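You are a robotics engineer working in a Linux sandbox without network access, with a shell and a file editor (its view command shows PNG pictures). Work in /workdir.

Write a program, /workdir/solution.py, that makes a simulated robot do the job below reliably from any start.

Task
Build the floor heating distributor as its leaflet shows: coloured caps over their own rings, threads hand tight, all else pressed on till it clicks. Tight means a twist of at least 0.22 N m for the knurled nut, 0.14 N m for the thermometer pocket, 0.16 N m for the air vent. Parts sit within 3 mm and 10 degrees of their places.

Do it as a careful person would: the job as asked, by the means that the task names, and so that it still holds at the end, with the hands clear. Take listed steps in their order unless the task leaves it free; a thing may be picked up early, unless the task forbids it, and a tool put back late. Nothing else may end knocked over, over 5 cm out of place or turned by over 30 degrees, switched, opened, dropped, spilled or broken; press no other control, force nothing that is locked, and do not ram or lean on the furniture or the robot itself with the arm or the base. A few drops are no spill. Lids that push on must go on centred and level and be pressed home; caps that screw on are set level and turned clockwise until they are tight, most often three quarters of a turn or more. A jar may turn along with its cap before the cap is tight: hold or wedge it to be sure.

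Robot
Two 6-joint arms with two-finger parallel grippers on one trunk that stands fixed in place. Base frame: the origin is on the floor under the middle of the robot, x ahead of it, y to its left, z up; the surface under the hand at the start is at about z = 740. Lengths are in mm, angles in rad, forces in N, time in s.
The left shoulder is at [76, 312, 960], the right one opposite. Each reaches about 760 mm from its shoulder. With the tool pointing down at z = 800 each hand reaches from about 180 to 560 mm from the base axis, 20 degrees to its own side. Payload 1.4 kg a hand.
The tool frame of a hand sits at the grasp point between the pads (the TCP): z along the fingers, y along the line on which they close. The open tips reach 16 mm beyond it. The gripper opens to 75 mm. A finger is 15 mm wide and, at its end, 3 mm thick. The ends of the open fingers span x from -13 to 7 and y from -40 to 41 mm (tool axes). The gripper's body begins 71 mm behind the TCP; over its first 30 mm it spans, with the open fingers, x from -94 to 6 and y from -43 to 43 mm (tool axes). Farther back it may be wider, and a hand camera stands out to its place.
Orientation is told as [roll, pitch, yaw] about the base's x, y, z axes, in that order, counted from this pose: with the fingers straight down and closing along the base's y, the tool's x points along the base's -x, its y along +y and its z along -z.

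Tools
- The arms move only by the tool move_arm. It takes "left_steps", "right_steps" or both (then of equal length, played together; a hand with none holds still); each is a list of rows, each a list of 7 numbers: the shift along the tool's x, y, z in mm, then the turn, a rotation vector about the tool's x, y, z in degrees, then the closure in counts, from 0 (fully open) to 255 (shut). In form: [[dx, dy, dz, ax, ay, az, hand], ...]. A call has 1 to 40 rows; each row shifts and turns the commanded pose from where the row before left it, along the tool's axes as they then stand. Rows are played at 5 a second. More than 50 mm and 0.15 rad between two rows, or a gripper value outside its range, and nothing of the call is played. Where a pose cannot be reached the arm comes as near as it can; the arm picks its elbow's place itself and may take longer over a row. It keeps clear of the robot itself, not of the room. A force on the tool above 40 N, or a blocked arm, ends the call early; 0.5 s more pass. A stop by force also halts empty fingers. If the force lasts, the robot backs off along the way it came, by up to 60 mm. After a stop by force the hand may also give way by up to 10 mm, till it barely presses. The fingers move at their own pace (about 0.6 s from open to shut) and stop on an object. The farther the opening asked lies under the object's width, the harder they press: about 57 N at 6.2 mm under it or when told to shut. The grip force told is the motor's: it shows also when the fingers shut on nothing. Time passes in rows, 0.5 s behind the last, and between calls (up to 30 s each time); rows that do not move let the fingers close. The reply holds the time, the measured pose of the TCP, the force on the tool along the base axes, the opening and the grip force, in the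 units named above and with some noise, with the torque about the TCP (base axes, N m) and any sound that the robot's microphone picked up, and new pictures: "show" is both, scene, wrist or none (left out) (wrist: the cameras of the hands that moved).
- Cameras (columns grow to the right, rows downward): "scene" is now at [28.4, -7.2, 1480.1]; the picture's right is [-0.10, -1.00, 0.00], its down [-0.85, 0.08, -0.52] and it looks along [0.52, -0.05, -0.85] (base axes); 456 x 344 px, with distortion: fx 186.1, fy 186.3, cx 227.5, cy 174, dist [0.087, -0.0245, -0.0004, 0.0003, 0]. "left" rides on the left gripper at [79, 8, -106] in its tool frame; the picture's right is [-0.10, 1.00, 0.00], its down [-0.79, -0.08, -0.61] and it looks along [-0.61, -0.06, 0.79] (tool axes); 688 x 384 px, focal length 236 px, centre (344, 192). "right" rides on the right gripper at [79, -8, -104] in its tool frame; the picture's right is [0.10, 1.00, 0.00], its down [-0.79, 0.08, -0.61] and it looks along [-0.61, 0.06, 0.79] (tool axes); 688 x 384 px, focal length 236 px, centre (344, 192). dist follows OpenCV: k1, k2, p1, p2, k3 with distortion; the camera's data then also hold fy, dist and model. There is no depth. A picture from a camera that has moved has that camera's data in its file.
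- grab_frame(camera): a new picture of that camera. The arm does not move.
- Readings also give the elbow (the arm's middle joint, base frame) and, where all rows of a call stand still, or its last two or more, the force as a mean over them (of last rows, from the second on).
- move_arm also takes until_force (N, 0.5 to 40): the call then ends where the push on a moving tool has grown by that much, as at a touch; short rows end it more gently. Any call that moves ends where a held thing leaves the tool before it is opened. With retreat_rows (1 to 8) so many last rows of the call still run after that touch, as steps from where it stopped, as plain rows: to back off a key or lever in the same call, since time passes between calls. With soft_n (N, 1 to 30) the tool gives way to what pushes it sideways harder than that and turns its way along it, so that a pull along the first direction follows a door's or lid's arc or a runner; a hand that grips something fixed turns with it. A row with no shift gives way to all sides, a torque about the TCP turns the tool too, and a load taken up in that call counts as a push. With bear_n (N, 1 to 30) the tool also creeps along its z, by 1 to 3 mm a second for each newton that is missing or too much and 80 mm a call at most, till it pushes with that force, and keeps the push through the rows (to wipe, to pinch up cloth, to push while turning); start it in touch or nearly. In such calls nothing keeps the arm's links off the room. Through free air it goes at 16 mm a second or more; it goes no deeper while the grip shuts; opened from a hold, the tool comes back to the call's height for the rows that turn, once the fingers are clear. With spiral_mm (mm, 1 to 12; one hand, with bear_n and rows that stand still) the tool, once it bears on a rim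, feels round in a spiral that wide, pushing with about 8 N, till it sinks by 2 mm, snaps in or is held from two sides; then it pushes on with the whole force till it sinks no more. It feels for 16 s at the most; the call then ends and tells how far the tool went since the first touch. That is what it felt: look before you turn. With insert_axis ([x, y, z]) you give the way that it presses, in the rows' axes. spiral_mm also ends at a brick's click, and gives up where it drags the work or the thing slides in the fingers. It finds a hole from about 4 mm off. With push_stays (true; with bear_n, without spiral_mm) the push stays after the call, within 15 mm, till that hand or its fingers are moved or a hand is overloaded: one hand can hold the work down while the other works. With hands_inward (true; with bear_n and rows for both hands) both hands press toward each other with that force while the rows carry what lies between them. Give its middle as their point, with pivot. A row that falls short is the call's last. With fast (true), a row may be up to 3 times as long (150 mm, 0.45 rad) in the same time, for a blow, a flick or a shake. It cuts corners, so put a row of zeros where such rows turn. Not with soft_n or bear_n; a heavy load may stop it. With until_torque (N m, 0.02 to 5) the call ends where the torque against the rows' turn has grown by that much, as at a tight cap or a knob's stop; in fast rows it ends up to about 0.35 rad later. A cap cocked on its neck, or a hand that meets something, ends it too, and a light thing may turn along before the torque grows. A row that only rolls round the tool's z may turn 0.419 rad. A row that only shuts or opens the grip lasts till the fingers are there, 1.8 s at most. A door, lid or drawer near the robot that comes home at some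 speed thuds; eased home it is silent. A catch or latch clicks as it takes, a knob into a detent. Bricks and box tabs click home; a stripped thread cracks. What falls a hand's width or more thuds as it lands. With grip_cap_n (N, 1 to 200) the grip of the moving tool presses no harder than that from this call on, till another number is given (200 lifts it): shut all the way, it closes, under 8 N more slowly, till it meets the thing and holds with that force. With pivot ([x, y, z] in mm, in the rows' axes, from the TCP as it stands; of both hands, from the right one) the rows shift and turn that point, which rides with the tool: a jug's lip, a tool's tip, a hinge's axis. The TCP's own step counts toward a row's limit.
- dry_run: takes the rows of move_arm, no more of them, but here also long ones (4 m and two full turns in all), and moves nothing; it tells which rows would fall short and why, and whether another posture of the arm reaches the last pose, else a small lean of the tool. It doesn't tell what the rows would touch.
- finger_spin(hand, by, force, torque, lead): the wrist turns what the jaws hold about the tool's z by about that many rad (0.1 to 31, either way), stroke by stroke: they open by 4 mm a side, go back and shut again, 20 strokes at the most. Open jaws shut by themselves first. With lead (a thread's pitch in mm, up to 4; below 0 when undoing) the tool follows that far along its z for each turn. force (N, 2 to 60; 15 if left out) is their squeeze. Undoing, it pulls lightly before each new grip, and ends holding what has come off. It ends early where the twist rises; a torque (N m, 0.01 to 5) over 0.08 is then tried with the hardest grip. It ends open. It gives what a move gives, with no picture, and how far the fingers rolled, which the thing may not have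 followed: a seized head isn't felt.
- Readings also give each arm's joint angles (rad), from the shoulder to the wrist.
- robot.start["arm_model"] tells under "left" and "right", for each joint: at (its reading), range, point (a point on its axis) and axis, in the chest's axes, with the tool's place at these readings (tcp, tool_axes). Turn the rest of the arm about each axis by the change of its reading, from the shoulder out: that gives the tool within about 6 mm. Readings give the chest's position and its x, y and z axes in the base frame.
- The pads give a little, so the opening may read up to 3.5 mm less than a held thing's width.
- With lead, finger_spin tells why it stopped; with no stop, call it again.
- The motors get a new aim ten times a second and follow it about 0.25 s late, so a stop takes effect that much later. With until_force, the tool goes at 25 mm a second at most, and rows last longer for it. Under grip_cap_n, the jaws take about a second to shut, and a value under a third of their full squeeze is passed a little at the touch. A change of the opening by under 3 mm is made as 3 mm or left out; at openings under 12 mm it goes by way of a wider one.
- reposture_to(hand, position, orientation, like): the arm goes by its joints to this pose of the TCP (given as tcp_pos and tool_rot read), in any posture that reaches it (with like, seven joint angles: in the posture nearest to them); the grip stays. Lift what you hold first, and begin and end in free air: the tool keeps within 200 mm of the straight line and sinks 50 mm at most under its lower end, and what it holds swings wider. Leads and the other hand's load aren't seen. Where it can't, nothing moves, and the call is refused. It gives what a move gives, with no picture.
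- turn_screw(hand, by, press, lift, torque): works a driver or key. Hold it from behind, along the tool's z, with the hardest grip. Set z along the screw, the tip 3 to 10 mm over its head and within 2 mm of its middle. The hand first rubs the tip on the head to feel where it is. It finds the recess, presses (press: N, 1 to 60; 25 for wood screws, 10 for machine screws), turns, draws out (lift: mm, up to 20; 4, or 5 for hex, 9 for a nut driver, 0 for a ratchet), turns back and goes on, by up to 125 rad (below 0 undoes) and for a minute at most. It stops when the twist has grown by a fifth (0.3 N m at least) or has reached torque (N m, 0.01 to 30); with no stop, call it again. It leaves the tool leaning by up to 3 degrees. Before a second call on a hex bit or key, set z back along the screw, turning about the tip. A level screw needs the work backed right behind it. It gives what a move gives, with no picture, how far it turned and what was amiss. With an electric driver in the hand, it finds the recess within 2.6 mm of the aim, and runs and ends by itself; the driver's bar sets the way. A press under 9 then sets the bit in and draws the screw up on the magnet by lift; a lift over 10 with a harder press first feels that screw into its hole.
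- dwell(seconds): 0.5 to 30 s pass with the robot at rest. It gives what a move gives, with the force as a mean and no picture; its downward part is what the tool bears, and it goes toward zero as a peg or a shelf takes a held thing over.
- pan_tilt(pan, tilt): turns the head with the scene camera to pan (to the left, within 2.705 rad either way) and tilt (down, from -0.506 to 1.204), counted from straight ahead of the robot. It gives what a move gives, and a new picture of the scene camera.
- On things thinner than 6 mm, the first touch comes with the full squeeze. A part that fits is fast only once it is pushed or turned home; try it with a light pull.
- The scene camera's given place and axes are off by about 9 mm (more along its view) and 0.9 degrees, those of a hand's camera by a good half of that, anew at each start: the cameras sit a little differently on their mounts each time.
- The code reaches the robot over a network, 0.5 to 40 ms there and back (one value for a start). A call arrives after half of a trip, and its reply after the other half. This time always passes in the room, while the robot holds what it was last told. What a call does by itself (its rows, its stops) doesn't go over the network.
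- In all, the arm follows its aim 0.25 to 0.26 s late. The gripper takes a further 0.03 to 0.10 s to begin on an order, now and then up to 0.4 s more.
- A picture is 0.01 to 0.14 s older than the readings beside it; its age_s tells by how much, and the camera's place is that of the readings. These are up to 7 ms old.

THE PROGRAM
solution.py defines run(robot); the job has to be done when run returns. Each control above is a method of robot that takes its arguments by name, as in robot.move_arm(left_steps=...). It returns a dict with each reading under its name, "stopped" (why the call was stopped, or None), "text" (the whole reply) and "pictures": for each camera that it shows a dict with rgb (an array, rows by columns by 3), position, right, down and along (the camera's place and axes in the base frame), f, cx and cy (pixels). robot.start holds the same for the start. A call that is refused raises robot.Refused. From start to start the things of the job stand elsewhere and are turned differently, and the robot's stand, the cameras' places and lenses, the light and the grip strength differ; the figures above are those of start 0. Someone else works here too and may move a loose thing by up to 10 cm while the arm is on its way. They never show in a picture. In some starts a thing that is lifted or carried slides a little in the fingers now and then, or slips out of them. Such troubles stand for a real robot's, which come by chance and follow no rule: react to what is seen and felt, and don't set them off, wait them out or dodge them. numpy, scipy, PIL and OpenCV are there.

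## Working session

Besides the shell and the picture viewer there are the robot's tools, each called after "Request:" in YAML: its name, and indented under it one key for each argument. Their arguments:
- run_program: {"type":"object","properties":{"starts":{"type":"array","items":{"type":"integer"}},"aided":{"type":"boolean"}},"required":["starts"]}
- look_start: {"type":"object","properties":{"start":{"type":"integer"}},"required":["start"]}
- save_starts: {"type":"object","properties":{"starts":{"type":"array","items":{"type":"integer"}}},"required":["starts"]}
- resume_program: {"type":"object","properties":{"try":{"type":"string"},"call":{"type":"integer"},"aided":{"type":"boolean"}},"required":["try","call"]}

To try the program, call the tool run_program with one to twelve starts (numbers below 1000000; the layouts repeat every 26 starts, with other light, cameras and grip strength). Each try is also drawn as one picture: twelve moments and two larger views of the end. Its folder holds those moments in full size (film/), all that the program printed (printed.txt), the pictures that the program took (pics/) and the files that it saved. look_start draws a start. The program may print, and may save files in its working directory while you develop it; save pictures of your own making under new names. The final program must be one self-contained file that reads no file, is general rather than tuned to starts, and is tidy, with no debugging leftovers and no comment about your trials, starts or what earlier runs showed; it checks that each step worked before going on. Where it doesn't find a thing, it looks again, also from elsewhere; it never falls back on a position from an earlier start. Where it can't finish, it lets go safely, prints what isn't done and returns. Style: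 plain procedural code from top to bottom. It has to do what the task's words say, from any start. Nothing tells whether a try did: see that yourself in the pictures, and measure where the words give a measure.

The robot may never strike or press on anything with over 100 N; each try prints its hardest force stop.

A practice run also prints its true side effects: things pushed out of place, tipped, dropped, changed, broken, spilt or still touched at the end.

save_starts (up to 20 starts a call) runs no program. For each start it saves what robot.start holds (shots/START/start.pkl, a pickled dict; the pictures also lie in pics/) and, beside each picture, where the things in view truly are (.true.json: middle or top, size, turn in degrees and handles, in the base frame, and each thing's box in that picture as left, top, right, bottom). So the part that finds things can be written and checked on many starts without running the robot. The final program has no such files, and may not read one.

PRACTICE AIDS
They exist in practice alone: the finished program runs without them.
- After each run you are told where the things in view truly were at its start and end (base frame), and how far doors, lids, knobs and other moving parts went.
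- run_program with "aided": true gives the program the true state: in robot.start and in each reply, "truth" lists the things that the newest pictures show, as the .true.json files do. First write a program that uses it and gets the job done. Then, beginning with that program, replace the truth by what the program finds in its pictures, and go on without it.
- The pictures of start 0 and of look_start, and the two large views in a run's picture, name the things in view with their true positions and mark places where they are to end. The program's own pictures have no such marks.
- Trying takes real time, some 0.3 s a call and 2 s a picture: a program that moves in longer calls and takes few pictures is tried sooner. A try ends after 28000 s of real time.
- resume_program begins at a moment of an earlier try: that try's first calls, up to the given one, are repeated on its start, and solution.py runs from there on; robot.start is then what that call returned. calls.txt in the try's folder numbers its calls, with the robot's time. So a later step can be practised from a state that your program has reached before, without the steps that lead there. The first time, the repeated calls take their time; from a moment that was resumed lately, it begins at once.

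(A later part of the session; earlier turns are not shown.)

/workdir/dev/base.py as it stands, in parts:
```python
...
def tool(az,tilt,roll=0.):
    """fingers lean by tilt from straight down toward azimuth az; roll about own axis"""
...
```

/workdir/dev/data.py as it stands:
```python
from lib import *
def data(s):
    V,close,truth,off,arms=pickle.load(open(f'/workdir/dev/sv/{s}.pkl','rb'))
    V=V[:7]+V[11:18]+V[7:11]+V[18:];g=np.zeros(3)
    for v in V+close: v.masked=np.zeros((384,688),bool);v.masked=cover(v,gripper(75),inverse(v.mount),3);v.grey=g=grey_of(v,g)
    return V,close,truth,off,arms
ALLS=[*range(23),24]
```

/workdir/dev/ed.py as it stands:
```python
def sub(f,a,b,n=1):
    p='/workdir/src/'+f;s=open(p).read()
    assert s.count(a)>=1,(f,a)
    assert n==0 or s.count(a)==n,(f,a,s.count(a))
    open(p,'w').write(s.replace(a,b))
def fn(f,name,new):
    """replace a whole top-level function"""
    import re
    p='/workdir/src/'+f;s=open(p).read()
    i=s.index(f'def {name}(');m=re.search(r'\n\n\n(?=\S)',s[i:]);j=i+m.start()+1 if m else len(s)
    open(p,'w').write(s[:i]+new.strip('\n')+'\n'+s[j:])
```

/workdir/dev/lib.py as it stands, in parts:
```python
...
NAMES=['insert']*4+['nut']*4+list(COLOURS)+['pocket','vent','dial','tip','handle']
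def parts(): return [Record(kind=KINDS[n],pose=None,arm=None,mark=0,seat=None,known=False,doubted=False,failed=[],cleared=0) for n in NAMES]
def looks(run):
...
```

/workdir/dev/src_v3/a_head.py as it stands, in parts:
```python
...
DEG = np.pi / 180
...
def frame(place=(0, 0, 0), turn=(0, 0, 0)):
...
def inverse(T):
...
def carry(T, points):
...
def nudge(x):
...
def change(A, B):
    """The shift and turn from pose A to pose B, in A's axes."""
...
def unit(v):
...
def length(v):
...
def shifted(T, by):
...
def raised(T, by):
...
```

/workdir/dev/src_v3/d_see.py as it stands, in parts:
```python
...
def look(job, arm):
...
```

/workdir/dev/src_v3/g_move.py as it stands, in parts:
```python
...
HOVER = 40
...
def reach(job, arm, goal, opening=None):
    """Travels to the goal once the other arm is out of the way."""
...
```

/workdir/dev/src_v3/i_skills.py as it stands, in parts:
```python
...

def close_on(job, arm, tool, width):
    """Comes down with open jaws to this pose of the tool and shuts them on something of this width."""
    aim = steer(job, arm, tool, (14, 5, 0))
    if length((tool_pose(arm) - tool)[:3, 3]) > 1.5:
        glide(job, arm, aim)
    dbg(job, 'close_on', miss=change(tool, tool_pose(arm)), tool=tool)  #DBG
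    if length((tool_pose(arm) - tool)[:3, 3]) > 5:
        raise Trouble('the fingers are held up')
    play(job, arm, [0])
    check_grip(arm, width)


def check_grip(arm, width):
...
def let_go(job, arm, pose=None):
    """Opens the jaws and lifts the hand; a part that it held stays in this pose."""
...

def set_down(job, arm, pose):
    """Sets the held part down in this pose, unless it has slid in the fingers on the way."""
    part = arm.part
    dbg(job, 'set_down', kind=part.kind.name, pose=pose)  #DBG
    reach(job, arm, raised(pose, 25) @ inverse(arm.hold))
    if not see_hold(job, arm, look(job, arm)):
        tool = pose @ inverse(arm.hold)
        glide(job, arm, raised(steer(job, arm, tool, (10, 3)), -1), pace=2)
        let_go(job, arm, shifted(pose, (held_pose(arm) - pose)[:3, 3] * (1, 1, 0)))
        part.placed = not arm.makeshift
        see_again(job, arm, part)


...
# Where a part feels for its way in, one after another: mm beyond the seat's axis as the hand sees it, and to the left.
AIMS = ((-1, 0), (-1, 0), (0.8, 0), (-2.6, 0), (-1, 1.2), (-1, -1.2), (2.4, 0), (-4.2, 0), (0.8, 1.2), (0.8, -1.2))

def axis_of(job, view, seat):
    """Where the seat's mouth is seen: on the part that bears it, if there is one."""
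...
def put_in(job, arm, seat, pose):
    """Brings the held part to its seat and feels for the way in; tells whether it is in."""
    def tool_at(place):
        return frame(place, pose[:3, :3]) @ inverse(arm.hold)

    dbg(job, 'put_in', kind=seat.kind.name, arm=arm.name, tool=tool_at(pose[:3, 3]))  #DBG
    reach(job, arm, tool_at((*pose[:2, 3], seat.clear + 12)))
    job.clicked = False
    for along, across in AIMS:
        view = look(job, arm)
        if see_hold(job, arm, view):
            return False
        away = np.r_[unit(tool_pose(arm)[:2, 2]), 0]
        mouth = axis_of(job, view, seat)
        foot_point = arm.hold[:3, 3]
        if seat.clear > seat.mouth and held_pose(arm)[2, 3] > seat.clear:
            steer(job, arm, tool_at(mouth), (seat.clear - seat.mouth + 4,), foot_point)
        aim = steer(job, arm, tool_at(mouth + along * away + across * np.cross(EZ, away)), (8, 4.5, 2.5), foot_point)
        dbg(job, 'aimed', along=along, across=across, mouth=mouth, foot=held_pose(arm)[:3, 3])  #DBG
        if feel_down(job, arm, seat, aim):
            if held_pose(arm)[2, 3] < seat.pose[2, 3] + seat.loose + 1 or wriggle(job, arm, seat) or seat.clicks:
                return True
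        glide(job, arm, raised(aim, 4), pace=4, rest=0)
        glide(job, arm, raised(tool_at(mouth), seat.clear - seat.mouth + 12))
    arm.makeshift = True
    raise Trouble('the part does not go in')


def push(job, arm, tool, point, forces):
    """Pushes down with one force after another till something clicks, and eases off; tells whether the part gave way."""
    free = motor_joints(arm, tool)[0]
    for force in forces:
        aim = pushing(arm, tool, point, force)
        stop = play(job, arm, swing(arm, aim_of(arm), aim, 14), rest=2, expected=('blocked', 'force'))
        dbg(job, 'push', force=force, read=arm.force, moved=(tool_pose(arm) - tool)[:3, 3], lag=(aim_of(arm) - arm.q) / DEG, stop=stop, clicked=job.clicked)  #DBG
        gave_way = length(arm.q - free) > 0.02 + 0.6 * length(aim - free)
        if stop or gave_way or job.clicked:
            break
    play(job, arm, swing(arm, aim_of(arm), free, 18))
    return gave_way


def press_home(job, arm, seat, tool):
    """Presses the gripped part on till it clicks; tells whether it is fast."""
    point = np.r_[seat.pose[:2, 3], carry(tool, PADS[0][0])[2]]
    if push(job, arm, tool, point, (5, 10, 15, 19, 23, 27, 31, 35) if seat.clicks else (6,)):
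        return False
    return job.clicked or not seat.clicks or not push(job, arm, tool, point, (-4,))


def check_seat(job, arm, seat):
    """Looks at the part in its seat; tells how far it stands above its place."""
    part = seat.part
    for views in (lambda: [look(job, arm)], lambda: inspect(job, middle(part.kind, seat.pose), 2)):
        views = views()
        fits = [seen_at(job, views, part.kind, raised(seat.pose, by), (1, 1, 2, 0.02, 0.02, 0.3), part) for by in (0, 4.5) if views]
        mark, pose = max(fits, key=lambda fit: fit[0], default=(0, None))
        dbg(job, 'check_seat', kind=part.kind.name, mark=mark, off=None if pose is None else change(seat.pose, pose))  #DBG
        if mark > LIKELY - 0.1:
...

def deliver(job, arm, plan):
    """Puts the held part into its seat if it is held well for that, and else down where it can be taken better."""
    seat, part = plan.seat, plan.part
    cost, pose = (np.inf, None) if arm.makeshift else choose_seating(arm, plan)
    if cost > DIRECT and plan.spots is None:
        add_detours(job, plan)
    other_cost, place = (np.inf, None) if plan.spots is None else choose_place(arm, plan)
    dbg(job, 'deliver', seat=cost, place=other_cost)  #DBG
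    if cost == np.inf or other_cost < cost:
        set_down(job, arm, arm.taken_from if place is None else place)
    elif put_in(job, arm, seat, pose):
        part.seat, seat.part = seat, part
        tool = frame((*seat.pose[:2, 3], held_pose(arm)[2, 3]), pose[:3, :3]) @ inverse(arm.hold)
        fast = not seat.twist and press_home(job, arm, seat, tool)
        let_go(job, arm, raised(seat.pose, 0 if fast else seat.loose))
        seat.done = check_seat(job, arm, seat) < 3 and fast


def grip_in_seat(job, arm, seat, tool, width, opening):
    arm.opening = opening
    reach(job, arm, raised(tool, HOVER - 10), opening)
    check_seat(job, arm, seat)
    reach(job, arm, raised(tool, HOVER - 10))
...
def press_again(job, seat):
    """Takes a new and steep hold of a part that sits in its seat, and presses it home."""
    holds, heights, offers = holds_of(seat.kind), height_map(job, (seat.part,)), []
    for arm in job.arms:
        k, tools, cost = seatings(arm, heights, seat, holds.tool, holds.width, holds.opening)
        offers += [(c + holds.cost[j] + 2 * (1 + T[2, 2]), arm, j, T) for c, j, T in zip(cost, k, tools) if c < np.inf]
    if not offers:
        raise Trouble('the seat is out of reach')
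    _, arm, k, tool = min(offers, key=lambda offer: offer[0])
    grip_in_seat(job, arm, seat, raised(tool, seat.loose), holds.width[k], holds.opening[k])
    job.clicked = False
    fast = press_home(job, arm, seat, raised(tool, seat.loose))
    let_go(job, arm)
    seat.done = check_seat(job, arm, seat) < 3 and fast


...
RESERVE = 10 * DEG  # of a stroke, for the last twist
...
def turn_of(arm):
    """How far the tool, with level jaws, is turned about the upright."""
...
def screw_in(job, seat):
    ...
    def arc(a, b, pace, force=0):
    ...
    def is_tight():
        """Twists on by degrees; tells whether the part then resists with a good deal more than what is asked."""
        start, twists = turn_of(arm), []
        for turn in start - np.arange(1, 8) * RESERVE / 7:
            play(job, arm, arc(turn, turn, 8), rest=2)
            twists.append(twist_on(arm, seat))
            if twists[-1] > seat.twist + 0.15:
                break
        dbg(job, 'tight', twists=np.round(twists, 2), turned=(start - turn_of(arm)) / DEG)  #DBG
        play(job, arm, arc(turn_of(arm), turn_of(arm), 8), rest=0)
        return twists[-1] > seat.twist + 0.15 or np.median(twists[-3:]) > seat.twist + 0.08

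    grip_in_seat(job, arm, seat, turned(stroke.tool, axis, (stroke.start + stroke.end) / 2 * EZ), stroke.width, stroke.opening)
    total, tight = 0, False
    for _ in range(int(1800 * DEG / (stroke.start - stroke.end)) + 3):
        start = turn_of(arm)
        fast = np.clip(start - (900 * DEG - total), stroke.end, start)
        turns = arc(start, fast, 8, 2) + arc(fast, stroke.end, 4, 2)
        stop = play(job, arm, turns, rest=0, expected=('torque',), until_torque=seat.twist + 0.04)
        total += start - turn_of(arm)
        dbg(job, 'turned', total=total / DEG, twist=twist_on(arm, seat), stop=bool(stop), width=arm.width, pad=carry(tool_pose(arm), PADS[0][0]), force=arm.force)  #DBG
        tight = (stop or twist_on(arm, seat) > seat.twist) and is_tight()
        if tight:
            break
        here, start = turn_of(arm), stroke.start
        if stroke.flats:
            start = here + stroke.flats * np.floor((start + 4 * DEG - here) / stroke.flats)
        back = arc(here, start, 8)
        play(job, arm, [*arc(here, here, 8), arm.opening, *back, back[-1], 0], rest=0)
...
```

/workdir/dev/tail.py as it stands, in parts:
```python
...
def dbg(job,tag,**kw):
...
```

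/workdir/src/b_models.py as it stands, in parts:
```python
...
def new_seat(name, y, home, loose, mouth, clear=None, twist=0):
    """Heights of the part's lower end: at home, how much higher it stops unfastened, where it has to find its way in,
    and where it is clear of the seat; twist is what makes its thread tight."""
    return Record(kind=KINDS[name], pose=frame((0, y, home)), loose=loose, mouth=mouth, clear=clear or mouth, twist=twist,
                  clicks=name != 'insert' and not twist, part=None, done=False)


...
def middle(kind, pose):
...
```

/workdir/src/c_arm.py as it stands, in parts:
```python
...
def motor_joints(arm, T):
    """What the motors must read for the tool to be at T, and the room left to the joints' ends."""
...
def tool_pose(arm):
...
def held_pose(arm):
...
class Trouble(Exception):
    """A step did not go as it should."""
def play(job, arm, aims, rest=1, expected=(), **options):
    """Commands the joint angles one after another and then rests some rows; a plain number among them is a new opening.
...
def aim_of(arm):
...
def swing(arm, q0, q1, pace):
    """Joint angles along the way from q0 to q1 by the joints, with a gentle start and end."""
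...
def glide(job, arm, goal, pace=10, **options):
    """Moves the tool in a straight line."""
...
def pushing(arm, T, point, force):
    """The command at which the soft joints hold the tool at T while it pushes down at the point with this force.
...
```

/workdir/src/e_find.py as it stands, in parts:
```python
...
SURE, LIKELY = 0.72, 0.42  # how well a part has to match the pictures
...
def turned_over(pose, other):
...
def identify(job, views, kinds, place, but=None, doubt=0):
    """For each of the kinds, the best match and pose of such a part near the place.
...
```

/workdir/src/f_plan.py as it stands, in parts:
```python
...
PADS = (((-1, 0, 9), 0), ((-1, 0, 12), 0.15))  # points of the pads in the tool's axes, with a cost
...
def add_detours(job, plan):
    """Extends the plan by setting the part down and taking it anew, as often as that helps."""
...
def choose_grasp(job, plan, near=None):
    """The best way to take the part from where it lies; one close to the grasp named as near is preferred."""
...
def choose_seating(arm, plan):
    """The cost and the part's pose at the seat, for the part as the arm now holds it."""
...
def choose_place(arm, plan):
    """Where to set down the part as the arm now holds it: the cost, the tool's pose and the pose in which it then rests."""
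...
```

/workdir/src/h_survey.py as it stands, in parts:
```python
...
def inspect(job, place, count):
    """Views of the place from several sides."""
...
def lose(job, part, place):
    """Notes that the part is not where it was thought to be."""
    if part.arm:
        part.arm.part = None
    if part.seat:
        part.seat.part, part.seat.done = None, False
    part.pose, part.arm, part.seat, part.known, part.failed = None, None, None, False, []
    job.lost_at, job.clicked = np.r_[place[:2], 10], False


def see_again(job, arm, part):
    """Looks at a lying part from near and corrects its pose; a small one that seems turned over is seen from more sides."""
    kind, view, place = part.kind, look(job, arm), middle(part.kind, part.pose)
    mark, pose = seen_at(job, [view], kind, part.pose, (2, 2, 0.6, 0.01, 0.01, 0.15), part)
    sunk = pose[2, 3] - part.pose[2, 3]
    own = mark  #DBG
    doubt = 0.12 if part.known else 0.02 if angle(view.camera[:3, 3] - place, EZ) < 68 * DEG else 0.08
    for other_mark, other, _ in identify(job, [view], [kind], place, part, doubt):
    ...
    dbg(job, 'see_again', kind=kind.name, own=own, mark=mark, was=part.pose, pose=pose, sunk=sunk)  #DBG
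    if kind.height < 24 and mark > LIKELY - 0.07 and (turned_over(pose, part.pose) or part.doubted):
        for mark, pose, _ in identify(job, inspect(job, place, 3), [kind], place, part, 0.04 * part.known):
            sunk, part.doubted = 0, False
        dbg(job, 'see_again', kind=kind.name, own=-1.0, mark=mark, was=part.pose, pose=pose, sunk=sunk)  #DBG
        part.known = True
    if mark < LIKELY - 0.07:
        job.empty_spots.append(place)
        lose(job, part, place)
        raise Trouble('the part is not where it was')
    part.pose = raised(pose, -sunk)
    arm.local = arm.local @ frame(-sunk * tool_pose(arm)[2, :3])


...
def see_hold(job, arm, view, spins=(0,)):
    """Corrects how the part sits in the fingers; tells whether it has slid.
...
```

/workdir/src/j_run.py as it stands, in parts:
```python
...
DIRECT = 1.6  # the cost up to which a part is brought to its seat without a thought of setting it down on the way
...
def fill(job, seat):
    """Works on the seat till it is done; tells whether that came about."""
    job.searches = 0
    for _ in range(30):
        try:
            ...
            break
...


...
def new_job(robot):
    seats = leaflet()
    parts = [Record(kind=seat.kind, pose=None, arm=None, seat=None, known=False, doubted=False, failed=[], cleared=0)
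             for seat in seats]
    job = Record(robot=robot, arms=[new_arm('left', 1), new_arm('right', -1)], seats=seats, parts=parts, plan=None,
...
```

```bash
cd /workdir/runs; grep -h -E " push |heard" 018_start9/out.txt 018_start18/out.txt 018_start7/out.txt| cut -c1-190; grep -h -E " tight " 018_*/out.txt
```

```text
 122.2 #68 push force=5 read=[ 2.5 -1.7  8.1] moved=[-1.15  0.17 -2.3 ] lag=[-0.02  0.44  0.58  4.67 -0.01 -0.18] stop=None clicked=False
 123.9 #69 push force=10 read=[ 1.9 -0.7 12.3] moved=[-3.85  0.94 -5.72] lag=[-0.03  1.05  0.69  9.38  0.14 -0.07] stop=None clicked=False
 125.7 #70 push force=15 read=[ 2.1 -1.5 15.9] moved=[-6.15  2.49 -9.94] lag=[ 0.02  1.62  0.67 14.33  0.18 -0.1 ] stop=None clicked=False
 127.2 #71 push force=19 read=[ 1.7 -1.  18.8] moved=[ -8.22   2.25 -12.01] lag=[-0.07  2.02  1.09 17.83  0.23 -0.06] stop=None clicked=False
 128.6 #72 push force=23 read=[ 2.9 -0.7 22.3] moved=[ -8.46   2.87 -14.54] lag=[-0.    2.17  1.37 17.9   0.31 -0.09] stop=None clicked=False
 129.9 #73 push force=27 read=[-1.2  0.2 22.7] moved=[ -8.74   3.72 -19.52] lag=[ 0.07  1.97  1.84 17.71  0.35 -0.04] stop=None clicked=False
 131.2 #74 push force=31 read=[-2.1  0.8 25.6] moved=[ -9.63   3.15 -20.52] lag=[-0.05  2.45  1.66 18.    0.24 -0.04] stop=None clicked=False
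 132.6 #75 push force=35 read=[ 0.1 -1.4 32.1] moved=[ -9.72   3.35 -21.74] lag=[-0.01  2.92  1.36 18.6   0.29 -0.09] stop=None clicked=False
 166.4 #99 push force=5 read=[ 2.7 -1.2  8.2] moved=[-2.12 -0.41 -2.71] lag=[-0.04  0.64  0.17  5.36  0.3  -0.04] stop=None clicked=False
 168.2 #100 push force=10 read=[-0.1  0.5 10.5] moved=[-5.13 -0.67 -6.62] lag=[-0.24  1.05  0.83  9.93  0.09 -0.02] stop=None clicked=False
 169.9 #101 push force=15 read=[ 4.8 -3.1 16.6] moved=[ -6.94   1.78 -11.06] lag=[-0.1   1.79  0.46 15.6   0.18 -0.03] stop=None clicked=False
 171.4 #102 push force=19 read=[ 5.2 -2.9 19.9] moved=[ -8.27   1.04 -13.2 ] lag=[-0.21  2.13  0.79 18.52  0.18 -0.11] stop=None clicked=False
 172.8 #103 push force=23 read=[ 0.2 -0.1 21.7] moved=[ -8.62   1.29 -16.64] lag=[-0.2   2.19  1.07 18.5   0.14 -0.09] stop=None clicked=False
 174.1 #104 push force=27 read=[ 2.7 -1.2 23.4] moved=[ -9.27   2.04 -20.86] lag=[-0.15  2.33  1.02 18.75  0.19 -0.04] stop=None clicked=False
 175.5 #105 push force=31 read=[-5.   3.8 27.4] moved=[ -9.2    1.78 -22.72] lag=[-0.16  2.38  1.66 18.43  0.12 -0.18] stop=None clicked=False
 176.8 #106 push force=35 read=[-3.7  1.4 31.3] moved=[ -9.98   1.29 -23.74] lag=[-0.22  2.94  1.3  18.97  0.12 -0.13] stop=None clicked=False
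 380.8 #189 push force=5 read=[-0.5 -0.4  3.5] moved=[-2.25  0.62 -2.21] lag=[-0.02  0.86 -0.26  4.32 -0.06 -0.18] stop=None clicked=False
 382.4 #190 push force=10 read=[-1.3  0.5 10.2] moved=[-4.35  1.48 -5.89] lag=[-0.02  1.19  0.32  7.91 -0.08 -0.18] stop=None clicked=False
 383.9 #191 push force=15 read=[ 0.6  0.  14.1] moved=[-5.78  1.13 -7.61] lag=[-0.08  1.82  0.54 12.08 -0.09 -0.23] stop=None clicked=False
 385.5 #192 push force=19 read=[ 6.4 -2.7 17.8] moved=[ -7.95   1.69 -11.48] lag=[-0.11  2.45 -0.02 15.86 -0.14 -0.34] stop=None clicked=False
 387.0 #193 heard: snap
 387.0 #193 push force=23 read=[ 2.1 -0.6 21.9] moved=[ -8.02   2.12 -14.52] lag=[-0.05  2.08  1.63 17.94 -0.09 -0.34] stop=None clicked=True
 276.1 #132 push force=5 read=[3.8 0.7 9.1] moved=[ 0.75 -0.72  0.12] lag=[ 0.13 -0.49  2.63  1.24  0.24  0.29] stop=None clicked=False
 297.4 #148 push force=5 read=[3.  0.7 7.2] moved=[-1.01 -0.94 -1.95] lag=[-0.03  0.67 -0.07  3.75 -0.21  0.07] stop=None clicked=False
 298.9 #149 push force=10 read=[ 1.4  0.7 13.4] moved=[-2.82 -2.15 -4.74] lag=[ 0.04  1.11  0.27  6.94 -0.05  0.06] stop=None clicked=False
 300.4 #150 push force=15 read=[ 2.   1.2 17.1] moved=[-5.44 -2.95 -7.81] lag=[-0.01  1.79  0.07 10.49 -0.07  0.05] stop=None clicked=False
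 301.9 #151 push force=19 read=[ 1.7  1.  21. ] moved=[-6.27 -2.94 -9.63] lag=[ 0.    1.72  1.26 12.42  0.11 -0.02] stop=None clicked=False
 303.5 #152 push force=23 read=[ 4.7  1.8 23.5] moved=[ -7.3   -4.55 -13.71] lag=[ 0.08  1.87  1.47 15.16  0.06  0.12] stop=None clicked=False
 305.0 #153 push force=27 read=[ 3.5  1.3 24.8] moved=[ -8.64  -3.72 -16.85] lag=[-0.08  1.73  2.51 17.17  0.    0.06] stop=None clicked=False
 306.3 #154 heard: snap
 306.3 #154 push force=31 read=[ 4.   2.  29.8] moved=[ -8.33  -4.36 -18.94] lag=[ 0.04  2.11  2.33 17.66  0.24  0.14] stop=None clicked=True
 418.0 #212 push force=5 read=[10.4  0.4 -0.7] moved=[-0.85 -1.29 -1.76] lag=[-0.06  0.39  0.35  6.27  0.22 -0.11] stop=None clicked=False
 419.7 #213 push force=10 read=[13.8  0.4  2.1] moved=[-5.04 -2.9  -6.45] lag=[-0.37  0.86  0.38 11.97 -0.14 -0.  ] stop=None clicked=False
 421.4 #214 push force=15 read=[14.  -0.1  8.4] moved=[ -6.59  -1.82 -10.08] lag=[-0.19  1.08  0.95 17.6   0.03  0.11] stop=None clicked=False
 422.7 #215 push force=19 read=[ 9.6  0.3 10.5] moved=[ -6.62  -2.69 -10.57] lag=[-0.29  1.31  0.99 17.82 -0.09 -0.04] stop=None clicked=False
 424.1 #216 push force=23 read=[11.2 -0.3 13.3] moved=[ -6.93  -1.52 -11.03] lag=[-0.13  1.57  0.91 17.73 -0.04  0.02] stop=None clicked=False
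 425.4 #217 push force=27 read=[ 0.8 -0.9 20.5] moved=[ -6.7   -2.2  -12.29] lag=[-0.17  1.64  1.12 17.38 -0.01  0.  ] stop=None clicked=False
 426.7 #218 push force=31 read=[ 4.5 -0.1 20.1] moved=[ -6.97  -2.2  -12.6 ] lag=[-0.19  1.89  0.87 17.71 -0.14 -0.01] stop=None clicked=False
 428.1 #219 push force=35 read=[-1.7 -0.3 20.7] moved=[ -7.38  -2.17 -16.38] lag=[-0.2   1.65  1.15 17.26 -0.25 -0.  ] stop=None clicked=False
 431.9 #221 push force=-4 read=[-6.2 -0.8 -0.3] moved=[ 1.99 -1.39  3.21] lag=[-0.2  -0.3  -0.42 -4.16 -0.11  0.01] stop=None clicked=False
 261.7 #125 push force=5 read=[-3.1  0.   5.1] moved=[-0.69  1.17 -1.65] lag=[-0.11  0.09  1.12  2.13  0.19  0.19] stop=None clicked=False
 263.2 #126 push force=10 read=[ 0.8  0.2 11.1] moved=[-2.86  0.38 -3.93] lag=[-0.07  1.17  0.18  5.4   0.21  0.12] stop=None clicked=False
 264.8 #127 push force=15 read=[ 1.3  0.4 17.5] moved=[-3.64 -0.72 -5.84] lag=[0.06 0.76 2.28 6.69 0.38 0.13] stop=None clicked=False
 266.1 #128 heard: snap
 266.1 #128 push force=19 read=[ 2.1  0.8 19.3] moved=[-5.42 -1.12 -9.23] lag=[0.04 1.41 1.6  9.31 0.35 0.22] stop=None clicked=True
 414.0 #212 push force=5 read=[ 6.1 -1.5  2.3] moved=[-1.64 -1.97 -1.93] lag=[-0.11  0.57  0.02  6.57 -0.31 -0.17] stop=None clicked=False
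 415.7 #213 push force=10 read=[7.4 0.1 9.2] moved=[-3.81 -2.11 -5.82] lag=[-0.1   0.97  0.87 11.24 -0.73 -0.34] stop=None clicked=False
 417.5 #214 push force=15 read=[ 7.1 -1.6 13. ] moved=[ -6.87  -1.35 -10.4 ] lag=[-0.01  1.45  1.19 16.56 -1.07 -0.38] stop=None clicked=False
 418.8 #215 push force=19 read=[ 3.7  0.1 17.8] moved=[ -7.26  -1.74 -12.32] lag=[ 0.08  1.64  1.02 17.96 -2.14  0.08] stop=None clicked=False
 420.2 #216 push force=23 read=[ 1.9  0.8 22.3] moved=[ -7.36  -2.53 -13.24] lag=[ 0.18  1.89  0.96 18.19 -3.35  0.42] stop=None clicked=False
 421.5 #217 push force=27 read=[ 2.9  3.3 21.8] moved=[ -8.15  -3.7  -15.05] lag=[ 0.18  2.09  0.77 18.51 -4.77  0.54] stop=None clicked=False
 422.9 #218 push force=31 read=[ 1.4  3.1 22.2] moved=[ -9.08  -3.97 -18.31] lag=[ 0.27  2.13  0.9  18.21 -6.06  0.97] stop=None clicked=False
 424.2 #219 heard: snap
 424.2 #219 push force=35 read=[ 4.5  2.8 23.8] moved=[ -9.28  -4.05 -19.99] lag=[ 0.29  2.26  1.   18.18 -7.67  1.69] stop=None clicked=True
 269.8 #128 tight twists=[ 0.06 -0.    0.06  0.06  0.03 -0.01  0.05] turned=9.58
 286.4 #138 tight twists=[0.09 0.12 0.07 0.07 0.1  0.08 0.09] turned=9.64
 304.4 #148 tight twists=[0.11 0.15 0.1  0.11 0.18 0.21 0.17] turned=8.97
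 316.5 #153 tight twists=[0.22 0.76] turned=0.80
 311.2 #156 tight twists=[0.1  0.44] turned=0.80
 355.9 #137 tight twists=[0.65] turned=0.88
 292.2 #133 tight twists=[0.11 0.24 0.55] turned=1.83
 234.4 #97 tight twists=[0.23 0.88] turned=1.55
 291.8 #136 tight twists=[0.04 0.09 0.07 0.09 0.08 0.09 0.08] turned=8.61
 306.4 #142 tight twists=[0.35] turned=0.01
 241.3 #98 tight twists=[0.29 0.56] turned=0.36
 299.0 #136 tight twists=[0.45] turned=0.37
 333.6 #178 tight twists=[0.24 0.32 0.4 ] turned=2.41
 354.1 #168 tight twists=[0.39] turned=0.64
 227.5 #97 tight twists=[0.27 0.76] turned=0.96
 347.3 #167 tight twists=[0.22 0.55] turned=0.75
```

```bash
cd /workdir/dev; python3 - <<'EOF'
from ed import *
sub('h_survey.py','''    if kind.height < 24 and mark > LIKELY - 0.07 and (turned_over(pose, part.pose) or part.doubted):
        for mark, pose, _ in identify(job, inspect(job, place, 3), [kind], place, part, 0.04 * part.known):
            sunk, part.doubted = 0, False
''','''    if kind.height < 24 and mark > LIKELY - 0.07 and (turned_over(pose, part.pose) or kind.stuff == 'black' and not part.known):
        for mark, pose, _ in identify(job, inspect(job, place, 3), [kind], place, part, 0.04 * part.known):
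            sunk = 0
''')
sub('h_survey.py','''    """Looks at a lying part from near and corrects its pose; a small one that seems turned over is seen from more sides."""
''','''    """Looks at a lying part from near and corrects its pose, and from more sides where it is in doubt which end is up."""
''')
sub('h_survey.py','''        job.empty_spots.append(place)
        lose(job, part, place)
        raise Trouble('the part is not where it was')
''','''        raise not_there(job, part)
''')
sub('h_survey.py','part.pose, part.arm, part.seat, part.known, part.failed = None, None, None, False, []','part.pose, part.arm, part.seat, part.known = None, None, None, False')
sub('h_survey.py','''def see_again(''','''def not_there(job, part):
    job.empty_spots.append(middle(part.kind, part.pose))
    lose(job, part, job.empty_spots[-1])
    return Trouble('the part is not where it was')


def see_again(''')
sub('j_run.py','known=False, doubted=False, failed=[], cleared=0)\n             for seat in seats]','known=False, failed=[], cleared=0) for seat in seats]')
sub('j_run.py','''    job.searches = 0
''','''    job.searches, job.clicked = 0, False
''')
# E
fn('g_move.py','steer','''
def held_up(arm, goal):
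    return tool_pose(arm)[2, 3] > goal[2, 3] + 2 and arm.force[2] > 8


def steer(job, arm, goal, rises, point=(0, 0, 0)):
    """Comes down over the goal in steps; tells the pose to command for the tool's point to get there though the arm trails."""
    aim = goal
    for rise in rises:
        glide(job, arm, raised(aim, rise), pace=8)
        if held_up(arm, raised(goal, rise)):
            break
        aim = shifted(aim, 0.6 * (carry(raised(goal, rise), point) - carry(tool_pose(arm), point)))
    return aim
''')
fn('i_skills.py','close_on','''
def close_on(job, arm, tool, width):
    """Comes down with open jaws to this pose of the tool and shuts them on something of this width."""
    aim = steer(job, arm, tool, (14, 5, 0))
    if length((tool_pose(arm) - tool)[:3, 3]) > 1.5 and not held_up(arm, tool):
        glide(job, arm, aim)
    dbg(job, 'close_on', miss=change(tool, tool_pose(arm)), tool=tool, force=arm.force)  #DBG
    if held_up(arm, tool) or length((tool_pose(arm) - tool)[:3, 3]) > 5:
        raise Trouble('the fingers are held up')
    play(job, arm, [0])
    check_grip(arm, width)
''')
fn('i_skills.py','take','''
def approach(job, plan):
    """Brings a hand over the part and looks at it, till the best grasp lies right below; tells that grasp."""
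    grasp = choose_grasp(job, plan)
    for looks in range(5):
        if grasp.cost == np.inf:
            raise Trouble('the part cannot be taken')
        arm = grasp.arm
        dbg(job, 'grasp', kind=plan.part.kind.name, arm=arm.name, cost=grasp.cost, awkward=grasp.awkward, makeshift=grasp.makeshift, tool=grasp.tool, width=grasp.width, pose=plan.part.pose)  #DBG
        reach(job, arm, raised(grasp.tool, HOVER), grasp.opening)
        if looks < 4:
            see_again(job, arm, plan.part)
            grasp = choose_grasp(job, plan, near=grasp)
        if grasp.cost < np.inf and grasp.arm is arm and abs(grasp.opening - arm.width) < 3:
            step = change(tool_pose(arm), raised(grasp.tool, HOVER))
            if length(step[:3]) < 11 and length(step[3:]) < 0.22:
                break
    return grasp


def take(job, plan):
    """Picks the part up from where it lies."""
    part, grasp = plan.part, approach(job, plan)
    arm = grasp.arm
    arm.opening = grasp.opening
    part.failed.append(grasp.tool)
    try:
        glide(job, arm, raised(grasp.tool, HOVER - 8), rest=0)
        close_on(job, arm, grasp.tool, grasp.width)
    except Trouble as trouble:
        raise trouble if len(part.failed) % 3 else not_there(job, part)
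    miss = change(grasp.tool, tool_pose(arm))
    arm.hold = arm.grasped = nudge(-miss * (1, 0, 1, 0, 1, 0)) @ inverse(grasp.tool) @ part.pose
    arm.part, arm.span, arm.makeshift, arm.sagged = part, grasp.width, grasp.makeshift, []
    arm.taken_from, part.arm, part.pose = (tool_pose(arm), part.pose), arm, None
    rise(job, arm)
    part.failed.pop()
    see_hold(job, arm, look(job, arm), (0, 15, 30, -15) if part.kind.name == 'pocket' else (0,))
''')
fn('i_skills.py','set_down','''
def set_down(job, arm, tool, pose):
    """Lets go of the held part with the tool in one pose, so that it rests in the other, unless it has slid on the way."""
    part, kind = arm.part, arm.part.kind
    dbg(job, 'set_down', kind=kind.name, tool=tool, pose=pose)  #DBG
    reach(job, arm, raised(tool, HOVER - 12))
    if not see_hold(job, arm, look(job, arm)):
        floor, lowest = (carry(T, kind.corners)[:, 2].min() for T in (pose, tool @ arm.hold))
        glide(job, arm, raised(steer(job, arm, raised(tool, max(floor - lowest, 0)), (10, 3)), -1), pace=2)
        let_go(job, arm, shifted(pose, (middle(kind, held_pose(arm)) - middle(kind, pose)) * (1, 1, 0)))
        part.known = not arm.makeshift
        see_again(job, arm, part)
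''')
sub('i_skills.py','AIMS = ((-1, 0), (-1, 0), (0.8, 0), (-2.6, 0), (-1, 1.2), (-1, -1.2), (2.4, 0), (-4.2, 0), (0.8, 1.2), (0.8, -1.2))',
 'AIMS = ((0, 0), (0, 0), (1.6, 0), (-1.7, 0), (0, 1.2), (0, -1.2), (3.2, 0), (-3.4, 0), (1.6, 1.2), (1.6, -1.2))')
sub('i_skills.py','''    job.clicked = False
    for along, across in AIMS:
''','''    job.clicked, seat.fast, seat.presses, seat.turned = False, False, 0, 0
    for along, across in AIMS:
''')
sub('i_skills.py','''        away = np.r_[unit(tool_pose(arm)[:2, 2]), 0]
        mouth = axis_of(job, view, seat)
        foot_point = arm.hold[:3, 3]
''','''        tool, mouth, foot_point = tool_pose(arm), axis_of(job, view, seat), arm.hold[:3, 3]
        away = np.r_[unit(tool[:2, 2] - tool[:2, 0]), 0]
        along += 4 * (0.55 + tool[2, 0])  # a leaning hand is pushed ahead as the part touches
''')
sub('b_models.py','part=None, done=False)','part=None, done=False, fast=False, presses=0, turned=0)')
fn('i_skills.py','push','''
def push(job, arm, tool, point, forces):
    """Pushes down with one force after another till something clicks; tells whether the part gave way."""
    free = motor_joints(arm, tool)[0]
    for force in forces:
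        aim, backlash = pushing(arm, tool, point, force), np.clip(arm.q - free, -0.04, 0.04) * (1, 1, 1, 0, 0, 0)
        stop = play(job, arm, swing(arm, aim_of(arm), aim + backlash * (force > 10), 14), rest=2, expected=('blocked', 'force'))
        dbg(job, 'push', force=force, read=arm.force, moved=(tool_pose(arm) - tool)[:3, 3], lag=(aim_of(arm) - arm.q) / DEG, off=(arm.q - free) / DEG, stop=stop, clicked=job.clicked)  #DBG
        gave_way = length(arm.q - free) > 0.02 + 0.6 * length(aim - free)
        if stop or gave_way or job.clicked or arm.force[2] > 36:
            break
    return gave_way
''')
fn('i_skills.py','press_home','''
def press_home(job, arm, seat, tool):
    """Presses the gripped part on till it clicks, lets go and looks at it.

    Where pressing brings no click time and again, a light pull tells whether the part is fast already."""
    point = np.r_[seat.pose[:2, 3], carry(tool, PADS[0][0])[2]]
    eased = raised(tool, min(seat.pose[2, 3] + seat.loose - (tool @ arm.hold)[2, 3], 0))
    seat.presses += 1
    gave_way = push(job, arm, tool, point, (5, 10, 15, 19, 23, 27, 31, 35, 39, 43) if seat.clicks else (6,))
    play(job, arm, swing(arm, aim_of(arm), motor_joints(arm, eased)[0], 18))
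    if not gave_way and not job.clicked:
        seat.fast |= not seat.clicks or seat.presses >= 3 and not push(job, arm, tool, point, (-5,))
    let_go(job, arm, seat.pose)
    seat.fast, job.clicked = seat.fast or job.clicked, False
    seat.done = check_seat(job, arm, seat) < 3 and seat.fast
''')
fn('i_skills.py','deliver','''
def deliver(job, arm, plan):
    """Puts the held part into its seat if it is held well for that, and else down where it can be taken better."""
    seat, part = plan.seat, plan.part
    cost, pose = (np.inf, None) if arm.makeshift else choose_seating(arm, plan)
    if cost > DIRECT and plan.spots is None:
        add_detours(job, plan)
    other_cost, *place = (np.inf,) if plan.spots is None else choose_place(arm, plan)
    dbg(job, 'deliver', seat=cost, place=other_cost)  #DBG
    if other_cost < cost:
        plan.lying[length(plan.spots[:, :2] - place[1][:2, 3]) < 40] += 0.5
        set_down(job, arm, *place)
    elif cost == np.inf:
        set_down(job, arm, *arm.taken_from)
    elif put_in(job, arm, seat, pose):
        part.seat, seat.part = seat, part
        if seat.twist:
            let_go(job, arm, raised(seat.pose, seat.loose))
            check_seat(job, arm, seat)
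        else:
            press_home(job, arm, seat, frame((*seat.pose[:2, 3], held_pose(arm)[2, 3]), pose[:3, :3]) @ inverse(arm.hold))
''')
sub('i_skills.py','''    grip_in_seat(job, arm, seat, raised(tool, seat.loose), holds.width[k], holds.opening[k])
    job.clicked = False
    fast = press_home(job, arm, seat, raised(tool, seat.loose))
    let_go(job, arm)
    seat.done = check_seat(job, arm, seat) < 3 and fast
''','''    grip_in_seat(job, arm, seat, raised(tool, seat.loose), holds.width[k], holds.opening[k])
    arm.hold = inverse(tool) @ seat.pose
    press_home(job, arm, seat, raised(tool, seat.loose))
''')
# G
sub('i_skills.py','''        for turn in start - np.arange(1, 8) * RESERVE / 7:
''','''        for turn in start - RESERVE * np.array([0.06, 0.12, 0.18, 0.26, 0.36, 0.5, 0.65, 0.8, 1]):
''')
sub('i_skills.py','''    total, tight = 0, False
    for _ in range(int(1800 * DEG / (stroke.start - stroke.end)) + 3):
        start = turn_of(arm)
        fast = np.clip(start - (900 * DEG - total), stroke.end, start)
        turns = arc(start, fast, 8, 2) + arc(fast, stroke.end, 4, 2)
        stop = play(job, arm, turns, rest=0, expected=('torque',), until_torque=seat.twist + 0.04)
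        total += start - turn_of(arm)
        dbg(job, 'turned', total=total / DEG,''','''    tight = False
    for _ in range(int(1800 * DEG / (stroke.start - stroke.end)) + 3):
        start = turn_of(arm)
        slow = np.clip(start - (960 * DEG - seat.turned), stroke.end, start)
        turns = arc(start, slow, 8, 2) + arc(slow, stroke.end, 2.5, 2)
        stop = play(job, arm, turns, rest=0, expected=('torque',), until_torque=0.25)
        seat.turned += start - turn_of(arm)
        dbg(job, 'turned', total=seat.turned / DEG,''')
EOF
sed -i 's/known=False,doubted=False/known=False/' lib.py
grep -h "turned total" ../runs/018_start{1,12,14,2,3,0}/out.txt | awk '{print $4,$5,$6}' | tr '\n' ';' | cut -c1-5000
```

```text
total=47.16 twist=0.06 stop=False;total=141.71 twist=0.06 stop=False;total=235.92 twist=0.09 stop=False;total=330.44 twist=0.02 stop=False;total=424.17 twist=0.08 stop=False;total=518.51 twist=0.08 stop=False;total=611.68 twist=0.09 stop=False;total=704.89 twist=0.04 stop=False;total=798.62 twist=0.05 stop=False;total=891.61 twist=0.08 stop=False;total=984.98 twist=0.04 stop=False;total=1078.56 twist=0.16 stop=False;total=1114.30 twist=-0.48 stop=True;total=56.49 twist=0.05 stop=False;total=170.57 twist=0.06 stop=False;total=284.27 twist=0.08 stop=False;total=397.85 twist=0.14 stop=False;total=511.54 twist=0.02 stop=False;total=625.69 twist=0.01 stop=False;total=739.19 twist=-0.04 stop=False;total=852.77 twist=0.03 stop=False;total=965.92 twist=0.07 stop=False;total=1078.51 twist=0.11 stop=True;total=29.23 twist=0.09 stop=False;total=89.45 twist=0.05 stop=False;total=148.79 twist=0.03 stop=False;total=209.12 twist=0.06 stop=False;total=269.10 twist=0.03 stop=False;total=328.87 twist=0.10 stop=False;total=388.53 twist=0.05 stop=False;total=448.16 twist=0.02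 stop=False;total=508.61 twist=0.10 stop=False;total=568.91 twist=-0.00 stop=False;total=628.32 twist=0.07 stop=False;total=688.46 twist=0.04 stop=False;total=749.00 twist=0.09 stop=False;total=808.90 twist=0.04 stop=False;total=868.97 twist=0.10 stop=False;total=928.92 twist=0.09 stop=False;total=989.28 twist=0.06 stop=False;total=1049.00 twist=0.11 stop=False;total=1099.39 twist=-0.12 stop=True;total=59.02 twist=0.05 stop=False;total=179.01 twist=0.06 stop=False;total=299.31 twist=0.10 stop=False;total=419.47 twist=0.10 stop=False;total=539.42 twist=0.08 stop=False;total=659.80 twist=0.04 stop=False;total=779.50 twist=0.06 stop=False;total=899.57 twist=0.09 stop=False;total=1019.68 twist=0.10 stop=False;total=1104.27 twist=-0.11 stop=True;total=26.65 twist=0.11 stop=False;total=80.19 twist=0.07 stop=False;total=134.17 twist=0.11 stop=False;total=188.39 twist=0.09 stop=False;total=242.56 twist=0.10 stop=False;total=296.78 twist=0.07 stop=False;total=350.54 twist=0.06 stop=False;total=405.19 twist=0.07 stop=False;total=459.52 twist=0.06 stop=False;total=513.88 twist=0.03 stop=False;total=568.58 twist=0.03 stop=False;total=623.28 twist=-0.05 stop=False;total=677.72 twist=0.08 stop=False;total=731.90 twist=0.04 stop=False;total=786.02 twist=0.06 stop=False;total=840.17 twist=0.04 stop=False;total=894.87 twist=0.06 stop=False;total=949.31 twist=0.13 stop=False;total=1003.64 twist=0.09 stop=False;total=1057.80 twist=0.09 stop=False;total=1106.16 twist=-0.15 stop=True;total=47.46 twist=0.04 stop=False;total=142.56 twist=0.08 stop=False;total=237.51 twist=0.08 stop=False;total=331.83 twist=0.06 stop=False;total=426.59 twist=0.10 stop=False;total=521.65 twist=0.07 stop=False;total=615.91 twist=0.09 stop=False;total=710.46 twist=0.09 stop=False;total=805.11 twist=0.04 stop=False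;total=899.79 twist=0.04 stop=False;total=933.93 twist=-0.08 stop=True;total=973.45 twist=-0.02 stop=True;total=1031.00 twist=-0.08 stop=True;total=1088.17 twist=-0.16 stop=True;
```

```bash
cd /workdir/dev; export OMP_NUM_THREADS=1; (python3 t25.py 6 12 22 18 3 16 > o1 2>&1; python3 t26.py 2 3 4 5 6 7 8 9 10 11 14 15 17 18 20 22 >> o1 2>&1 &) ; timeout 400 python3 fake.py 12; python3 summ.py /tmp/fake12/out.txt; cat o1
```

```text
fake12  in43x2 in50x4 in35 in35 nu191s1 nu197 nu205 nu177s1 re43 ye56s1 gr38 bl31 po209s1 ve165 di46x2 ti218s2x11 ha87s1x4 END 1895.1 real 77 cpu 77
      FAKE: set down badly tip 96.85118878282971 -0.8119307046728765
      #863 the part cannot be taken
      #949 the part does not go in
      FAKE: set down badly handle 5.3729662258188915 -1.0888305043844984
6 15s n62  di54 | po37 in36
12 21s n73  nu42<12mm,90/0> [nut MISSING] | ve59 di50
22 18s n66  in52 [insert MISSING] | in39 in39
18 22s n82  di51 | in51 ti46
3 18s n66  nu55<7mm,150/19> po72<5mm,75/75> | di40 nu40
16 17s n63  nu58<6mm,30/30> di48 | in40 po39
2 [590, 35] 3s n19  in0.1:L30 in0.1:L30 in0.1:L36 in1.6:L34_-48(0)L48>48 nu0.8:R54 nu0.6:R51 nu0.6:R42 nu0.6:R36 re0.2:L30 ye0.2:L30 gr0.4:L43 bl0.2:R37 po0.7:L-33>42 ve0.8:R-33>60 di0.4:L23 ti0.8:R30 ha2.8:R6_6(90)L-36>54
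3 [690, -115] 11s n26  in0.4:L60 in1.3:L-1_-0(0)R60>60 in1.3:L30_30(0)R51>51 in1.3:L48_48(0)R48>48 nu0.9:R54 nu0.7:R54 nu0.6:R51 nu0.6:R48 re2.1:R31_30(0)R54>54 ye2.1:L-1_0(0)R51>51 gr1.6:R55[0.9w36]>51 bl0.5:R48 po1.5:L3_3(75)L-21>54 ve2.0:R40_0(90)R-36>54 di2.7:L51_-39(90)L-30>60 ti1.0:R48 ha2.9:R33_-0(90)L-36>54
4 [640, 85] 3s n19  in0.1:L36 in0.1:L42 in0.1:L48 in1.5:R-38[1.2w13]>51 nu0.6:L42 nu1.1:R37>60 nu0.7:R54 nu0.8:R48 re0.3:L37 ye0.5:L37 gr0.4:L43 bl0.4:R51 po1.4:L-6_9(75)L-33>42 ve0.3:R-30>60 di0.7:L42 ti0.9:R42 ha2.2:R-30_48(0)L30>30
5 [690, -15] 12s n22  in0.1:L54 in0.2:L60 in0.2:R60 in1.4:L48_48(0)R54>54 nu1.8:R1_0(0)L51>51 nu2.5:R-36_54(90)L-30>60 nu0.8:R54 nu0.8:R51 re0.6:L52 ye1.4:L52 gr0.9:R51 bl0.6:R51 po2.8:L43[1.2w24]_42(90)L-36>54 ve0.5:R-36>54 di0.9:L47 ti1.0:R48 ha2.9:R19_24(90)L-36>54
6 [640, 35] 3s n19  in0.1:L42 in0.1:L42 in0.1:R51 in0.2:L60 nu0.7:L48 nu0.8:R54 nu0.8:R48 nu0.9:R30>60 re0.3:L36 ye0.4:L42 gr0.7:L49 bl0.5:R43 po1.5:L26_39(75)L-33>42 ve0.1:R43 di0.6:L17>30 ti0.8:R36 ha2.5:R0_-0(90)L-36>54
7 [640, -65] 4s n20  in0.1:L48 in0.1:L54 in0.3:L60 in1.3:L36_36(0)R42>42 nu0.7:R54 nu0.6:R48 nu0.6:R42 nu0.7:R42 re0.5:L49 ye1.3:R56[0.8w36]>48 gr0.4:R42 bl0.3:R36 po1.4:L-5_9(75)L-21>54 ve0.1:R36 di0.6:L41 ti0.8:R36 ha2.6:R52[0.7w59]_-39(0)L36>36
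8 [690, -65] 9s n22  in0.2:L60 in0.2:R60 in1.3:L33_-48(0)R54>54 in1.3:L48_48(0)R48>48 nu2.1:R0_0(0)L51>51 nu0.8:R54 nu0.7:R52 nu0.7:R49 re0.9:L52 ye0.8:R52 gr0.6:R51 bl0.6:R49 po1.5:L1_-15(75)L-21>54 ve0.1:R48 di0.8:L50 ti0.9:R42 ha2.5:R1_-0(90)L-36>54
9 [640, -65] 4s n20  in0.1:L48 in0.1:L51 in0.2:L60 in1.8:L27_27(81)R-21>60 nu0.8:R54 nu0.6:R48 nu0.7:R42 nu0.8:R23>42 re1.0:L32>42 ye0.5:R49 gr0.4:R43 bl0.4:R42 po2.2:L0_-30(90)L-36>54 ve0.1:R36 di0.6:L42 ti0.8:R36 ha2.6:R-36_48(0)L36>36
10 [690, -115] 8s n23  in0.2:R60 in0.1:R54 in1.3:L24_24(0)R48>48 in1.2:L24_24(0)R48>48 nu0.9:R54 nu0.7:R51 nu0.7:R48 nu1.8:R20_-12(0)R48>48 re0.9:R53 ye0.7:R52 gr0.5:R48 bl0.6:R48 po2.2:L42_42(90)L-30>60 ve2.0:R50_-0(90)R-36>54 di1.8:L54[0.7w41] ti0.9:R42 ha2.8:R21_-0(90)L-36>54
11 [590, 35] 3s n19  in0.1:L30 in0.1:R48 in0.1:L42 in0.2:L48 nu0.8:R54 nu0.6:R48 nu0.6:R42 nu0.7:R36 re0.3:L31 ye0.4:L31 gr0.5:L43 bl0.4:R36 po0.5:L-24>51 ve0.2:R-39>51 di2.6:L51_-39(90)L-39>51 ti0.7:R30 ha2.1:R48_-36(0)L24>24
14 [640, -15] 4s n20  in0.1:L42 in0.1:L48 in0.1:L54 in0.3:L60 nu0.9:R54 nu0.6:R51 nu0.6:R48 nu0.6:R42 re0.5:L43 ye0.6:R52 gr0.6:R48 bl0.4:R43 po1.5:L32_45(75)L-33>42 ve1.4:R6_6(90)R-36>54 di0.5:L30 ti0.8:R36 ha2.3:R51_-39(0)L30>30
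15 [640, 85] 11s n21  in0.1:L42 in0.1:L42 in0.1:L48 in0.1:L54 nu1.7:R0_-0(0)L42>42 nu1.8:R12_12(0)L42>42 nu0.7:R54 nu0.7:R48 re0.3:L37 ye0.6:L42 gr0.5:L49 bl0.5:R48 po2.0:L40_-20(90)L-36>54 ve0.6:R-32>60 di0.5:L30 ti0.9:R42 ha2.1:R-36_48(0)L36>36
```

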